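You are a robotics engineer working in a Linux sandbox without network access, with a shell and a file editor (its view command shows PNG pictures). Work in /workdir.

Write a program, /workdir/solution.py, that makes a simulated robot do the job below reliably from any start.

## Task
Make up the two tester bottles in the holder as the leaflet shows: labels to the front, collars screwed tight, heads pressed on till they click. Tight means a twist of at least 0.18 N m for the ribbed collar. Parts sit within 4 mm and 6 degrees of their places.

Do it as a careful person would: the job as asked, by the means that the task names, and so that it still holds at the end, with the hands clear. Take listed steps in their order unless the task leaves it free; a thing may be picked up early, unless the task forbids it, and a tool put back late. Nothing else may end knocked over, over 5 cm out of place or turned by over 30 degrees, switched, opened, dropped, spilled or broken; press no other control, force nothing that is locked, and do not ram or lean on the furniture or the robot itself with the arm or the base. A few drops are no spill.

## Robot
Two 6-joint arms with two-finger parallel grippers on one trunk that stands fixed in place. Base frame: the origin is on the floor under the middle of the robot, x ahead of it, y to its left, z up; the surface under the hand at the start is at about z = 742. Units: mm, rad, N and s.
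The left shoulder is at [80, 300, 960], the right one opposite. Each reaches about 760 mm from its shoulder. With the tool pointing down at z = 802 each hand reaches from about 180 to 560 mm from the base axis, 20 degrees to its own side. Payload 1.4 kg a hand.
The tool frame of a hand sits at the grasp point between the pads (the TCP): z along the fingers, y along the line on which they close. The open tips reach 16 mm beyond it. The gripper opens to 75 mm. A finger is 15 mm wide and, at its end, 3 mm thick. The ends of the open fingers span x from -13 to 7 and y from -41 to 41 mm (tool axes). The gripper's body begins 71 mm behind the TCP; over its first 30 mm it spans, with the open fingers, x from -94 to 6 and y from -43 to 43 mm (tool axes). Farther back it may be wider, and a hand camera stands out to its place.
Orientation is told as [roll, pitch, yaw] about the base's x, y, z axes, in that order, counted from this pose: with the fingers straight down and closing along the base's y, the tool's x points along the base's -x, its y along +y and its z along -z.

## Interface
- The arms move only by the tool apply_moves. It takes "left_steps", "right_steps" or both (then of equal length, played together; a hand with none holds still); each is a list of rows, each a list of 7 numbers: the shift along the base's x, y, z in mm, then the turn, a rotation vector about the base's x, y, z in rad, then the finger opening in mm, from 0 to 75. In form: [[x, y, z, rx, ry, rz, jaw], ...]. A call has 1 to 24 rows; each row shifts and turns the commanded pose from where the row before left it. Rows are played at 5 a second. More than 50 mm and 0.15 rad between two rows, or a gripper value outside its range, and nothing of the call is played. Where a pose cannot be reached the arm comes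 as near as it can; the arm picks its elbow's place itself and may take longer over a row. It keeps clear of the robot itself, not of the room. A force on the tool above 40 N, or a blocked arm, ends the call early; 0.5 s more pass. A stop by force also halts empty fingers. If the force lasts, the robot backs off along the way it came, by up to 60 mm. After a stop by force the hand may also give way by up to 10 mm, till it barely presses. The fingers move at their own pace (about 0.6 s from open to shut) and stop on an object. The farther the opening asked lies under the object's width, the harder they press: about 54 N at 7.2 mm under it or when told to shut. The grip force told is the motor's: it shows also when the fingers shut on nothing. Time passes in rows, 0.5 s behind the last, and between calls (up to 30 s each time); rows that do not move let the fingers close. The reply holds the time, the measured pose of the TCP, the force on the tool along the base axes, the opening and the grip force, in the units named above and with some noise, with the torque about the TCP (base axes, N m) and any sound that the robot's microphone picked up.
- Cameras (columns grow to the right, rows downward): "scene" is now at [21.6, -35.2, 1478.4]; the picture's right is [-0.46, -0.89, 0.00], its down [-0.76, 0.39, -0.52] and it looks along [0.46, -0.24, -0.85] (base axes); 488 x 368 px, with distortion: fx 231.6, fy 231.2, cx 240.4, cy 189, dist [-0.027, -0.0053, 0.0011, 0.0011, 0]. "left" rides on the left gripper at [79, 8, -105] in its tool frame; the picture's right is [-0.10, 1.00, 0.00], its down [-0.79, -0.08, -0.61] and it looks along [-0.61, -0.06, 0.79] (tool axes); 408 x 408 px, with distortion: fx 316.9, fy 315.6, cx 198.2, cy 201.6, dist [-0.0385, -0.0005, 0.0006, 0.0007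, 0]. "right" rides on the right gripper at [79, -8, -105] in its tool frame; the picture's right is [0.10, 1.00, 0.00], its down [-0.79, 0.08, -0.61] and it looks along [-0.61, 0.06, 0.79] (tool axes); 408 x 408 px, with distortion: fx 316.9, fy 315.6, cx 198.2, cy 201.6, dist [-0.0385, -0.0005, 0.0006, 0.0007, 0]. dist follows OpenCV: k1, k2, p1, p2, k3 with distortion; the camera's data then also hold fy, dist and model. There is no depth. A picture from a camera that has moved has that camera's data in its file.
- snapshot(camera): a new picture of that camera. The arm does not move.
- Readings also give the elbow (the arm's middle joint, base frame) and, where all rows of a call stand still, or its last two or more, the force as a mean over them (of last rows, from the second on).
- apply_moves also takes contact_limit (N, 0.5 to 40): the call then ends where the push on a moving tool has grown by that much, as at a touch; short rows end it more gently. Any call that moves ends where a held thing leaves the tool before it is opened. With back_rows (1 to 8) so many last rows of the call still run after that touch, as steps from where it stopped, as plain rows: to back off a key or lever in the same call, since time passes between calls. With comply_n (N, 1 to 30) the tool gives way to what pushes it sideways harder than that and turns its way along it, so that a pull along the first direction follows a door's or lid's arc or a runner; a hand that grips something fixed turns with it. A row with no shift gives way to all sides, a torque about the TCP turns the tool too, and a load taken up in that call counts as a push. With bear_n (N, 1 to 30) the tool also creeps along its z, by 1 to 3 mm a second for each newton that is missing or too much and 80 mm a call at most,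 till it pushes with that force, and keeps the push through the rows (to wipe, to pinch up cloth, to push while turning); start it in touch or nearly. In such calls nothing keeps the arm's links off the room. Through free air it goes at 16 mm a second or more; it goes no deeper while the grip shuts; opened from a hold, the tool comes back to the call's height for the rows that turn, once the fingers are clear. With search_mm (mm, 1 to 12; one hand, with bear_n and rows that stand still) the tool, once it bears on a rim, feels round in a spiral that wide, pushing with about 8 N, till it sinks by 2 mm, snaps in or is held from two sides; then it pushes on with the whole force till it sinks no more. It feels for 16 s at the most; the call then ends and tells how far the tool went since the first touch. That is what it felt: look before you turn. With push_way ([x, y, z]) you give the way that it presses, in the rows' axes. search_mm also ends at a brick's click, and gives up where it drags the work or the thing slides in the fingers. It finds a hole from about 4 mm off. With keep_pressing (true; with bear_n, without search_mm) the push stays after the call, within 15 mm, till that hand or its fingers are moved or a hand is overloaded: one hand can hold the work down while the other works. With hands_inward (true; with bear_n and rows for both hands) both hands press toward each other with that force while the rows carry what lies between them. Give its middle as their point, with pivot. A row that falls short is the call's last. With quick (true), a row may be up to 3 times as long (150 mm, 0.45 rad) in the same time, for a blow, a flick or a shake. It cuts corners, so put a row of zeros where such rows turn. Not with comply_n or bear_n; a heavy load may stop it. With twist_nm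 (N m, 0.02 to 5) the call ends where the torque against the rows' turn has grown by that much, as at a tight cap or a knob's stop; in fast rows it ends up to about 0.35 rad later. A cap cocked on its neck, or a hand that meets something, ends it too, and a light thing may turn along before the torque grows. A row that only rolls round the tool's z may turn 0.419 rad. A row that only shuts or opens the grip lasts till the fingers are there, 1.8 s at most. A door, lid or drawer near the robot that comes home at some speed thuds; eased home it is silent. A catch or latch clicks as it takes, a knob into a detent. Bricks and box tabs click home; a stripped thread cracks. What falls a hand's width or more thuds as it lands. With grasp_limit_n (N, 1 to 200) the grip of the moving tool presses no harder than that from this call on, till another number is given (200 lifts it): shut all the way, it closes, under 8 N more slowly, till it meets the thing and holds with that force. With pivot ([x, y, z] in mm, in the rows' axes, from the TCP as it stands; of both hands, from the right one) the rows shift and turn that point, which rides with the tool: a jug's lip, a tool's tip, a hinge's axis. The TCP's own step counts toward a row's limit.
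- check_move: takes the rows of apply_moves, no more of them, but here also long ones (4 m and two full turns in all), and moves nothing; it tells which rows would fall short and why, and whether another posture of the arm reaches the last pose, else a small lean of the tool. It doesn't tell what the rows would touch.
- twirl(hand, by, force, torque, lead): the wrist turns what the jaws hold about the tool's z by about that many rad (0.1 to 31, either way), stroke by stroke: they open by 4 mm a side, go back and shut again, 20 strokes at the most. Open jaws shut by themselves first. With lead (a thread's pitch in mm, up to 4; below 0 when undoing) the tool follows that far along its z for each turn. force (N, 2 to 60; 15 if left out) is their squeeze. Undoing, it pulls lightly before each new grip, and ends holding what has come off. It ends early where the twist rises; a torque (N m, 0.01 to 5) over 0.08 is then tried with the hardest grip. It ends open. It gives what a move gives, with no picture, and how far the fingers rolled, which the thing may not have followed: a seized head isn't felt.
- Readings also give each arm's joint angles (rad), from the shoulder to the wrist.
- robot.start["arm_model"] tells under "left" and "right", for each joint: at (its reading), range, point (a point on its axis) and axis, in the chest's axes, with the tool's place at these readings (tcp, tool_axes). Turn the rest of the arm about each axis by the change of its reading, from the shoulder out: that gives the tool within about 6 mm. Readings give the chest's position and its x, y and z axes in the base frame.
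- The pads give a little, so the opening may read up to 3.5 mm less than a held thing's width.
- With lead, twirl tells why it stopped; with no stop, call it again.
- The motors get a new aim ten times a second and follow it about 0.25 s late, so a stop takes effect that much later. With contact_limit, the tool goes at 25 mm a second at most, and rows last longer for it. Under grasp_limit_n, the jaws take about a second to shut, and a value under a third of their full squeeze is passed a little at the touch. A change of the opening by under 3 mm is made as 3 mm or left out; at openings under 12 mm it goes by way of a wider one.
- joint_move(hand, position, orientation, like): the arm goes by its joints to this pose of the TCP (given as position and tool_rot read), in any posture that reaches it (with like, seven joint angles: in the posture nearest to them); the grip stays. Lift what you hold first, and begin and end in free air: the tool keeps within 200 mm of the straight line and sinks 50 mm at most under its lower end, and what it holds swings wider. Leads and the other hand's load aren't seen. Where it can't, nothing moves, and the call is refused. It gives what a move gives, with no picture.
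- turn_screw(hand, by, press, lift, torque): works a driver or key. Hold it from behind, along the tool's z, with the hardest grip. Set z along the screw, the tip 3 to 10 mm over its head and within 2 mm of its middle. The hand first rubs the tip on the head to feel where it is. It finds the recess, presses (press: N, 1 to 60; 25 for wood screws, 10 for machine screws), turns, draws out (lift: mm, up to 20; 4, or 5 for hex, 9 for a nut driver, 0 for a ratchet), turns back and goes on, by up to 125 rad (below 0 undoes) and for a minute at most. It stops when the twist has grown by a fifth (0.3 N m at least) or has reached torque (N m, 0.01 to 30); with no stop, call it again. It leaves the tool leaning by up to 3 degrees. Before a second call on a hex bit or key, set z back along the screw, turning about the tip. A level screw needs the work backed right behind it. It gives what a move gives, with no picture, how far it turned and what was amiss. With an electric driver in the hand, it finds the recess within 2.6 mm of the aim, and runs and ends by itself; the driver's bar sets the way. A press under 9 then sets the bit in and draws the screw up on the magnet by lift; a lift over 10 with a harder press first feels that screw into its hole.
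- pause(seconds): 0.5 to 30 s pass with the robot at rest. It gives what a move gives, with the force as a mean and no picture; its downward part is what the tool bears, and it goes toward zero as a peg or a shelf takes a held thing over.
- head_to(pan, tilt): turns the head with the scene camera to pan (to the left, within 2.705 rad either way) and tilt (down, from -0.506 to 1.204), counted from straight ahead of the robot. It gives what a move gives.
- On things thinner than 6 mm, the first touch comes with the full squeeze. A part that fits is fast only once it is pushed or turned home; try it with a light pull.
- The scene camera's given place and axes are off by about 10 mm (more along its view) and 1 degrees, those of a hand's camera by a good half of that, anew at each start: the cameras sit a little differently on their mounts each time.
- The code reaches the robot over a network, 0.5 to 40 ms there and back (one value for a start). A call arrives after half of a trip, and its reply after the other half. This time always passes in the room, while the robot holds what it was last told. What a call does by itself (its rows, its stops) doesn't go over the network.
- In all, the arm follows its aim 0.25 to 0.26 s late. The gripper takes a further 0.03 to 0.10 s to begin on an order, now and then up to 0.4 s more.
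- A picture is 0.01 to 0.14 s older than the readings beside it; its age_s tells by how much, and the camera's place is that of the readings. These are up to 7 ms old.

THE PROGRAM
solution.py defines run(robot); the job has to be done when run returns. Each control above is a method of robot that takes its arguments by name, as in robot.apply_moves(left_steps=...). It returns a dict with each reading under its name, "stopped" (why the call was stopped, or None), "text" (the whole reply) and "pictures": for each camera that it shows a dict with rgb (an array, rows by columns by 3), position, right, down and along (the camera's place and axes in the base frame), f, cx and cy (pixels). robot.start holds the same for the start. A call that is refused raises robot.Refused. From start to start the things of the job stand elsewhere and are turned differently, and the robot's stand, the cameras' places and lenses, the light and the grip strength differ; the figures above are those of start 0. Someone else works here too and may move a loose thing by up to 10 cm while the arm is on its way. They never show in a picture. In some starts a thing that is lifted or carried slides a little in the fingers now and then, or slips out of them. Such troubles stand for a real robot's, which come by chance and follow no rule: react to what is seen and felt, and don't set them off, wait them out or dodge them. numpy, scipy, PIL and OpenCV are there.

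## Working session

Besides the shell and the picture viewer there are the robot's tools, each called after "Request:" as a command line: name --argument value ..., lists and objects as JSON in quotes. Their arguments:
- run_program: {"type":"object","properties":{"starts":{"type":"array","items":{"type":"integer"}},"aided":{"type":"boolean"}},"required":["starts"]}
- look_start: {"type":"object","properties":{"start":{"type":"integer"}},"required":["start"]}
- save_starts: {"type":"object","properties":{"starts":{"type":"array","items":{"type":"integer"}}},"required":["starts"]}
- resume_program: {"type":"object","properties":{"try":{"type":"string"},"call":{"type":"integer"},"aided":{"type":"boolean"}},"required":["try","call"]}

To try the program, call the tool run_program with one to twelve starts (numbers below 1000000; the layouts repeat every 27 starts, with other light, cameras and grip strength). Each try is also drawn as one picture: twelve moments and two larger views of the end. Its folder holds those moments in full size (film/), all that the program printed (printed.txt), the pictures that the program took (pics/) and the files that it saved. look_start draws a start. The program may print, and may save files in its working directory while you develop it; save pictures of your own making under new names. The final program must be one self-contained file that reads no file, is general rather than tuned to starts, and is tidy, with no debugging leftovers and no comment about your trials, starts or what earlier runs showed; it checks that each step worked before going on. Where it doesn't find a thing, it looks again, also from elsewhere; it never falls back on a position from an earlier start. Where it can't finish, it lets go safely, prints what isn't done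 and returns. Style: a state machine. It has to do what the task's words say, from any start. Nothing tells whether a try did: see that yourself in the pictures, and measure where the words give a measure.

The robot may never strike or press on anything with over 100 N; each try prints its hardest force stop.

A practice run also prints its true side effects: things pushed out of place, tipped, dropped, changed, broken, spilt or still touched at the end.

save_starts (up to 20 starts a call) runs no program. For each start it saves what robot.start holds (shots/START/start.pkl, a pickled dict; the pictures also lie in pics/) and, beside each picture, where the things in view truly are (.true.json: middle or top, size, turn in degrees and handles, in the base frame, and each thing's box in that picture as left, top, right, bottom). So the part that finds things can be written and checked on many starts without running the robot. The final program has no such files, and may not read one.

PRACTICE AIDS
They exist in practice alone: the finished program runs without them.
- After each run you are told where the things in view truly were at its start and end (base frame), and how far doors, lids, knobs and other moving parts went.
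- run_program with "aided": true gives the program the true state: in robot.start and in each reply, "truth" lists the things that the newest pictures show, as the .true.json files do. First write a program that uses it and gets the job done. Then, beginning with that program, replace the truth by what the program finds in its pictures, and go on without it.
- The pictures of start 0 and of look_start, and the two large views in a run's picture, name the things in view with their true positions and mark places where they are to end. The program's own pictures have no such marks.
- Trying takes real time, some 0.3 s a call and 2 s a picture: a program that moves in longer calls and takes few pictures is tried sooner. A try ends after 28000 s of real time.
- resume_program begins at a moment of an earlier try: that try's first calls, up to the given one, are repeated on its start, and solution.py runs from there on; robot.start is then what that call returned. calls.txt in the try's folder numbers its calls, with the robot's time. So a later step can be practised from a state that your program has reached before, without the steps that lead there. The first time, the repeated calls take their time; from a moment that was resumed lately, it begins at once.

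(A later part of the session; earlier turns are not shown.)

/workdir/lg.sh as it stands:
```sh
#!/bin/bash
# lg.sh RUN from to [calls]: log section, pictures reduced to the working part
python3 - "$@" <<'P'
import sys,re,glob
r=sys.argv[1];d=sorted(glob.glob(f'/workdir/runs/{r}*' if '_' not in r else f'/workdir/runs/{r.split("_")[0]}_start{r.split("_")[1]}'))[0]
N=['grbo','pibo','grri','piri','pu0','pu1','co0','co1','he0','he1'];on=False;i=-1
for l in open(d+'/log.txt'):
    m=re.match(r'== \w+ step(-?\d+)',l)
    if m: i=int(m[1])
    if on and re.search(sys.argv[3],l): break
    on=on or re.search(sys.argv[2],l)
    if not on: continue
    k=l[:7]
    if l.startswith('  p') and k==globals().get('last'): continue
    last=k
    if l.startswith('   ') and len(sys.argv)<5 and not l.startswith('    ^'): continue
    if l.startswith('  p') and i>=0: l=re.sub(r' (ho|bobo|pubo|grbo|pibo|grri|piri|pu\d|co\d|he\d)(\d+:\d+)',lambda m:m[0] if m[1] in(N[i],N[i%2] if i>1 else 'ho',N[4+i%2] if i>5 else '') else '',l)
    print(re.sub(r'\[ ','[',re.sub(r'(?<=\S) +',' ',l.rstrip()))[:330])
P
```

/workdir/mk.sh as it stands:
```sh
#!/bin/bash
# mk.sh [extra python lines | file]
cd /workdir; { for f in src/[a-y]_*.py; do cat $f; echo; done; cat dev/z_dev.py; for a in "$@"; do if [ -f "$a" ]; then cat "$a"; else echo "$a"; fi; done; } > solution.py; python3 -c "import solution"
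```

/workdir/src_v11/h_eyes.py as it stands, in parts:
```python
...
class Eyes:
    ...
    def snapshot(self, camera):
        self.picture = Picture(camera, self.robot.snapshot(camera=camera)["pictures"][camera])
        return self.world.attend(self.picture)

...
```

View /tmp/m.png

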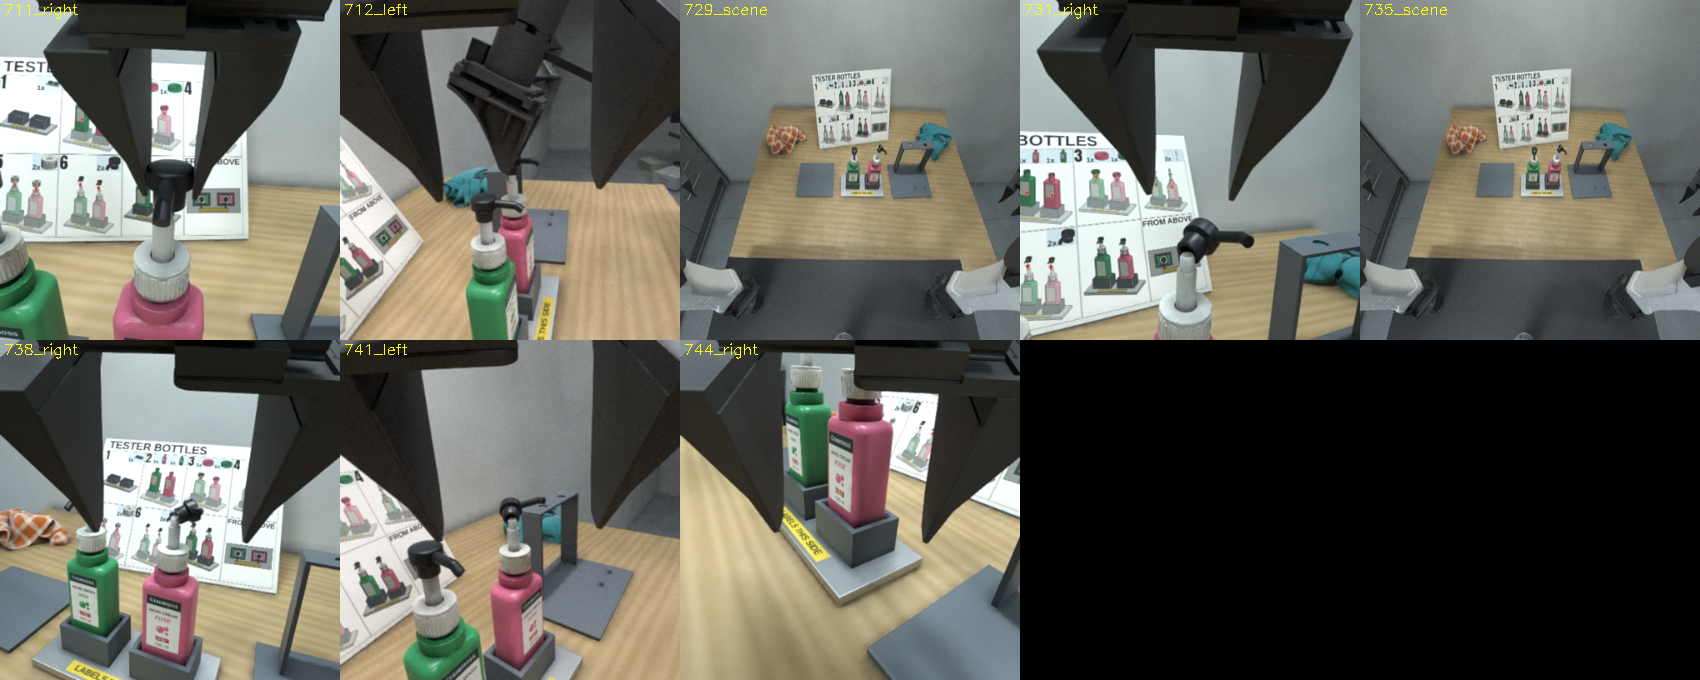

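Request:
resume_program --try "067_start341" --call 680 --aided true

```text
start 341: the program ran to its end; ended at 911 s after 1 calls; force stops 1, the hardest at 40 N; side effects: none; picture: runs/068_start341/film.png
truly, at the start (base frame, mm): green bottle middle [543.0, 86.0, 833.0], turned -80.0 degrees; pump middle [540.0, -307.0, 858.0], turned -88.0 degrees; pink bottle middle [531.0, 209.0, 833.0], turned -90.0 degrees; pink neck ring middle [396.0, 133.0, 755.0], turned 170.0 degrees; pump middle [542.0, -377.0, 858.0], turned -88.0 degrees; ribbed collar middle [450.0, -267.0, 763.0], turned -88.0 degrees; pump head middle [441.0, -370.0, 764.0], turned -88.0 degrees; ribbed collar middle [452.0, -319.0, 763.0], turned -88.0 degrees; pump head middle [443.0, -420.0, 764.0], turned -88.0 degrees; bottle board middle [492.0, 159.0, 749.0], turned -90.0 degrees; pump board middle [493.0, -344.0, 829.0], turned -88.0 degrees
truly, at the end (base frame, mm): green bottle middle [468.0, -36.0, 837.0], turned -90.0 degrees; green neck ring middle [467.0, -37.0, 891.0], turned -137.0 degrees; pink bottle middle [469.0, -137.0, 837.0], turned -90.0 degrees; pink neck ring middle [470.0, -136.0, 891.0], turned -166.0 degrees; pump middle [470.0, -137.0, 862.0], turned -56.0 degrees; ribbed collar middle [468.0, -36.0, 912.0], turned -74.0 degrees; pump head middle [455.0, -36.0, 956.0], turned -91.0 degrees; ribbed collar middle [469.0, -137.0, 912.0], turned -30.0 degrees; pump head middle [466.0, -140.0, 969.0], turned -87.0 degrees; bottle holder middle [464.0, -86.0, 771.0], turned -90.0 degrees; pump board middle [493.0, -344.0, 829.0], turned -88.0 degrees; bottle board middle [492.0, 159.0, 749.0], turned -90.0 degrees; tester leaflet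 middle [778.0, -39.0, 877.0], turned -82.0 degrees
clock: 911.2
left_position: [414.3, 50.5, 1028.3]
left_tool_rot: [0.082, -0.618, -1.34]
left_contact_force: [-2.6, 1.0, -2.2]
left_mean force: [-2.84, 1.08, -1.75]
left_moment: [0.01, -0.05, 0.03]
left_finger_gap: 74.9
left_finger_force: 0.1
left_joint angles: [0.536, 0.29, 0.0, 1.361, 0.977, 1.203, -0.682]
left_elbow: [141.8, 251.1, 1213.1]
right_position: [481.4, -132.7, 977.7]
right_tool_rot: [0.061, -0.584, -0.038]
right_contact_force: [1.3, 0.0, 0.2]
right_mean force: [1.13, 0.2, 0.73]
right_moment: [0.0, -0.01, 0.03]
right_finger_gap: 40.0
right_finger_force: 0.0
right_joint angles: [0.41, 0.34, 0.0, 1.494, 0.749, 1.756, 0.377]
right_elbow: [158.9, -256.8, 1209.0]
right hand out of reach, approached as far as the arm can: row 1 (row 1: the arm can't take that pose from this posture; short by 0.0 mm and 0.07 rad)
right joints allow a turn about the tool's z of: [1.571, -2.443]
chest position: [-0.0, -0.0, 959.9]
chest axes: [[1.0, 0.0, 0.0], [0.0, 1.0, 0.0], [0.0, 0.0, 1.0]]
head pan, tilt: [0.0, 1.002]
stops so far: 1, the hardest at 40 N
{'name': 'pink bottle', 'centre': [469.0, -137.0, 837.0], 'size': [56.0, 38.0, 160.0], 'yaw': -90.0, 'tilt': 0, 'foot_top_z': [757.0, 917.0]}
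{'name': 'pink neck ring', 'centre': [470.0, -136.0, 891.0], 'size': [37.0, 35.0, 12.0], 'yaw': -166.0, 'tilt': 0, 'foot_top_z': [885.0, 897.0]}
{'name': 'ribbed collar', 'centre': [468.0, -36.0, 912.0], 'size': [32.0, 30.0, 20.0], 'yaw': -74.0, 'tilt': 0, 'foot_top_z': [902.0, 922.0]}
{'name': 'pump head', 'centre': [455.0, -36.0, 956.0], 'size': [24.0, 50.0, 22.0], 'yaw': -91.0, 'tilt': 1, 'foot_top_z': [944.0, 967.0]}
{'name': 'ribbed collar', 'centre': [469.0, -137.0, 912.0], 'size': [32.0, 30.0, 20.0], 'yaw': -30.0, 'tilt': 0, 'foot_top_z': [902.0, 922.0]}
{'name': 'pump head', 'centre': [466.0, -140.0, 969.0], 'size': [24.0, 50.0, 22.0], 'yaw': -87.0, 'tilt': 28, 'foot_top_z': [946.0, 992.0]}
```

```bash
cd /workdir && ./mk.sh
```

```text
(no output)
```

Request:
run_program --starts '[341]' --aided true

```text
start 341: the program ran to its end; ended at 820 s after 588 calls; force stops 0; side effects: none; picture: runs/069_start341/film.png
truly, at the start (base frame, mm): green bottle middle [543.0, 86.0, 833.0], turned -80.0 degrees; pump middle [540.0, -307.0, 858.0], turned -88.0 degrees; pink bottle middle [531.0, 209.0, 833.0], turned -90.0 degrees; pink neck ring middle [396.0, 133.0, 755.0], turned 170.0 degrees; pump middle [542.0, -377.0, 858.0], turned -88.0 degrees; ribbed collar middle [450.0, -267.0, 763.0], turned -88.0 degrees; pump head middle [441.0, -370.0, 764.0], turned -88.0 degrees; ribbed collar middle [452.0, -319.0, 763.0], turned -88.0 degrees; pump head middle [443.0, -420.0, 764.0], turned -88.0 degrees; bottle board middle [492.0, 159.0, 749.0], turned -90.0 degrees; pump board middle [493.0, -344.0, 829.0], turned -88.0 degrees
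truly, at the end (base frame, mm): green bottle middle [468.0, -37.0, 837.0], turned -91.0 degrees; green neck ring middle [468.0, -37.0, 891.0], turned -143.0 degrees; pump middle [469.0, -37.0, 862.0], turned -59.0 degrees; pink bottle middle [468.0, -136.0, 837.0], turned -90.0 degrees; pink neck ring middle [467.0, -136.0, 891.0], turned 166.0 degrees; pump middle [469.0, -136.0, 862.0], turned -57.0 degrees; ribbed collar middle [468.0, -37.0, 912.0], turned -41.0 degrees; pump head middle [456.0, -37.0, 956.0], turned -90.0 degrees; ribbed collar middle [468.0, -136.0, 912.0], turned -34.0 degrees; pump head middle [456.0, -136.0, 956.0], turned -90.0 degrees; pump board middle [493.0, -343.0, 829.0], turned -88.0 degrees
Both testers are made up.
```

```bash
cd /workdir; ./lg.sh 069 '== PRESS step9' '== CHECK' 1 | cut -c1-250 | tail -16; cat > dev/e30.py <<'E'
def run(robot):
    s=robot.start;print({k:v for k,v in s.items() if k.startswith('right') and 'elbow' not in k and 'allow' not in k},s.get('heard'))
    robot.snapshot(camera='right');robot.snapshot(camera='left')
    for x in robot.snapshot(camera='right').get('truth') or []:
        if 'pump' in x['name'] and -160<x['centre'][1]<-100: print(x)
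E
./mk.sh dev/e30.py
```

```text
   c577 t803 r n3 d[0.1 0.1 -4.5] r[0.2 -0.1 -0.1] j0 -> [468.4 -133.3 980.3] F[1.2 1.8 2.1] M[-0.02, 0.06, -0.04] g22.7/44.7
      lag [-1.9 0.1 -0.8] [2.4 0.9 -3. 12.1 0.5 -1.2]
   c578 t804 r n2 d[-4.2 -1.2 -5.2] r[-0.6 1.4 0.1] j0 -> [466.8 -133.4 978.4] F[-3.4 -0.5 1.2] M[0.01, -0.06, -0.04] g22.7/44.8
      lag [-3.9 -1. -3.9] [2.1 3.4 -0.3 20.1 1.2 -0.7]
   c579 t805 r n3 d[-5.3 -1.9 -9.9] r[-0.7 1.8 0.1] j0 -> [466.2 -133.5 974.2] F[2.3 2. 5.8] M[-0.13, 0.02, 0.0] g22.7/44.5
      lag [-8.7 -2.8 -9.6] [1.7 11.8 -3.7 48.4 -1.6 -1.1]
   c580 t806 r n3 d[-5.7 -2.1 -12.1] r[-0.7 1.8 0.1] j0 -> [468.3 -132.4 969.6] F[-1.5 -1.8 9.6] M[-0.04, 0.02, 0.1] g22.7/44.4
      lag [-16.5 -6. -17.1] [0.2 13. 6.8 74.9 -6.6 2.1]
   c581 t808 r n3 d[-6.2 -2.2 -12.5] r[-0.7 1.8 0.1] j0 -> [469.7 -133.2 962.6] F[-2.8 -0.5 13. ] M[-0.08, 0.04, -0.01] g22.7/44.9 {'heard': 'snap'}
      lag [-24. -7.4 -22.6] [2.7 14.6 12. 102.2 -11.1 2.2]
   c582 t809 r n5 d[20.4 7.5 31.5] r[2.5 -6.6 -0.3] j0 -> [469.4 -132.5 972.5] F[-2. -1.5 -1.8] M[0.01, -0.05, 0.0] g22.7/44.7
      lag [-3.3 -0.6 -0.9] [3. -4.2 2.9 12.4 3.4 2.6]
== RELEASE step9 head call582 cpu119
   c583 t810 r n2 d[0. 0. 0.] r[0. 0. 0.] j40 -> [468.1 -133.2 971.9] F[-1.9 -1.1 -1.6] M[0.02, -0.02, -0.02] g39.6/0.1
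      lag [-2. 0.1 -0.3] [2.5 -4.3 4.6 3.2 1.2 1.7]
   c584 t812 r n5 d[-17. -3.2 40.8] r[0.1 -0.1 -0. ] j40 -> [450.5 -136.9 1011.4] F[0.6 0.1 -1.2] M[0.06, -0.03, 0.03] g39.6/0.0
```

Request:
resume_program --try "067_start341" --call 672 --aided true

```text
start 341: the program ran to its end; ended at 901 s after 3 calls; force stops 1, the hardest at 40 N; side effects: tester head2 is still touched; picture: runs/070_start341/film.png
truly, at the start (base frame, mm): green bottle middle [543.0, 86.0, 833.0], turned -80.0 degrees; pump middle [540.0, -307.0, 858.0], turned -88.0 degrees; pink bottle middle [531.0, 209.0, 833.0], turned -90.0 degrees; pink neck ring middle [396.0, 133.0, 755.0], turned 170.0 degrees; pump middle [542.0, -377.0, 858.0], turned -88.0 degrees; ribbed collar middle [450.0, -267.0, 763.0], turned -88.0 degrees; pump head middle [441.0, -370.0, 764.0], turned -88.0 degrees; ribbed collar middle [452.0, -319.0, 763.0], turned -88.0 degrees; pump head middle [443.0, -420.0, 764.0], turned -88.0 degrees; bottle board middle [492.0, 159.0, 749.0], turned -90.0 degrees; pump board middle [493.0, -344.0, 829.0], turned -88.0 degrees
truly, at the end (base frame, mm): green bottle middle [468.0, -36.0, 837.0], turned -90.0 degrees; green neck ring middle [467.0, -37.0, 891.0], turned -137.0 degrees; pump middle [468.0, -36.0, 862.0], turned -25.0 degrees; pink bottle middle [469.0, -137.0, 836.0], turned -91.0 degrees; pink neck ring middle [470.0, -136.0, 890.0], turned -167.0 degrees; pump middle [469.0, -137.0, 861.0], turned -62.0 degrees; ribbed collar middle [468.0, -36.0, 912.0], turned -74.0 degrees; pump head middle [455.0, -36.0, 956.0], turned -91.0 degrees; ribbed collar middle [470.0, -137.0, 911.0], turned -32.0 degrees;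 pump head middle [461.0, -137.0, 965.0], turned -91.0 degrees; bottle holder middle [463.0, -86.0, 771.0], turned -90.0 degrees; pump board middle [493.0, -344.0, 829.0], turned -88.0 degrees; bottle board middle [492.0, 159.0, 749.0], turned -90.0 degrees; tester leaflet middle [778.0, -39.0, 877.0], turned -82.0 degrees
{'right_position': [473.1, -132.9, 978.4], 'right_tool_rot': [0.052, -0.537, -0.026], 'right_contact_force': [-4.4, -1.6, 2.8], 'right_moment': [0.07, 0.0, 0.04], 'right_finger_gap': 23.0, 'right_finger_force': 44.9, 'right_joint angles': [0.41, 0.349, 0.0, 1.463, 0.813, 1.74, 0.377]} None
{'name': 'pump', 'centre': [469.0, -137.0, 861.0], 'size': [23.0, 23.0, 186.0], 'yaw': -62.0, 'tilt': 0, 'foot_top_z': [768.0, 954.0]}
{'name': 'pump head', 'centre': [461.0, -137.0, 965.0], 'size': [24.0, 50.0, 22.0], 'yaw': -91.0, 'tilt': 2, 'foot_top_z': [953.0, 976.0]}
```

Request:
resume_program --try "067_start341" --call 675 --aided true

```text
start 341: the program ran to its end; ended at 904 s after 3 calls; force stops 0; side effects: tester head2 is still touched; picture: runs/071_start341/film.png
truly, at the start (base frame, mm): green bottle middle [543.0, 86.0, 833.0], turned -80.0 degrees; pump middle [540.0, -307.0, 858.0], turned -88.0 degrees; pink bottle middle [531.0, 209.0, 833.0], turned -90.0 degrees; pink neck ring middle [396.0, 133.0, 755.0], turned 170.0 degrees; pump middle [542.0, -377.0, 858.0], turned -88.0 degrees; ribbed collar middle [450.0, -267.0, 763.0], turned -88.0 degrees; pump head middle [441.0, -370.0, 764.0], turned -88.0 degrees; ribbed collar middle [452.0, -319.0, 763.0], turned -88.0 degrees; pump head middle [443.0, -420.0, 764.0], turned -88.0 degrees; bottle board middle [492.0, 159.0, 749.0], turned -90.0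 degrees; pump board middle [493.0, -344.0, 829.0], turned -88.0 degrees
truly, at the end (base frame, mm): green bottle middle [468.0, -36.0, 837.0], turned -90.0 degrees; green neck ring middle [467.0, -37.0, 891.0], turned -137.0 degrees; pump middle [468.0, -36.0, 862.0], turned -25.0 degrees; pink bottle middle [470.0, -137.0, 833.0], turned -91.0 degrees; pink neck ring middle [470.0, -136.0, 890.0], turned -167.0 degrees; pump middle [470.0, -137.0, 855.0], turned -62.0 degrees; ribbed collar middle [468.0, -36.0, 912.0], turned -74.0 degrees; pump head middle [455.0, -36.0, 956.0], turned -91.0 degrees; ribbed collar middle [470.0, -136.0, 908.0], turned -31.0 degrees; pump head middle [463.0, -137.0, 959.0], turned -91.0 degrees; bottle holder middle [463.0, -86.0, 771.0], turned -90.0 degrees; pump board middle [493.0, -344.0, 829.0], turned -88.0 degrees; bottle board middle [492.0, 159.0, 749.0], turned -90.0 degrees; tester leaflet middle [778.0, -39.0, 877.0], turned -82.0 degrees
{'right_position': [473.7, -132.8, 970.7], 'right_tool_rot': [0.05, -0.536, -0.024], 'right_contact_force': [0.3, 0.9, 16.3], 'right_moment': [-0.01, 0.16, -0.01], 'right_finger_gap': 23.0, 'right_finger_force': 44.9, 'right_joint angles': [0.41, 0.354, 0.0, 1.485, 0.789, 1.74, 0.377]} None
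{'name': 'pump', 'centre': [470.0, -137.0, 855.0], 'size': [23.0, 23.0, 186.0], 'yaw': -62.0, 'tilt': 1, 'foot_top_z': [762.0, 948.0]}
{'name': 'pump head', 'centre': [463.0, -137.0, 959.0], 'size': [24.0, 50.0, 22.0], 'yaw': -91.0, 'tilt': 1, 'foot_top_z': [947.0, 971.0]}
```

```bash
cd /workdir; python3 - <<'E'
import cv2,glob,numpy as np
rows=[]
for fs in (['runs/067_start341/pics/711_right.png','runs/067_start341/pics/712_left.png'],sorted(glob.glob('runs/070*/pics/*.png'))[-3:-1],sorted(glob.glob('runs/071*/pics/*.png'))[-3:-1]):
    print(fs);rows.append(np.vstack([cv2.resize(cv2.imread(f)[::-1,::-1][160:300,130:280],None,fx=3.5,fy=3.5,interpolation=cv2.INTER_CUBIC) for f in fs]))
cv2.imwrite('/tmp/m.png',(255*(np.hstack(rows)/255.)**.7).astype('uint8'))
E
```

```text
['runs/067_start341/pics/711_right.png', 'runs/067_start341/pics/712_left.png']
['runs/070_start341/pics/725_right.png', 'runs/070_start341/pics/726_left.png']
['runs/071_start341/pics/729_right.png', 'runs/071_start341/pics/730_left.png']
```

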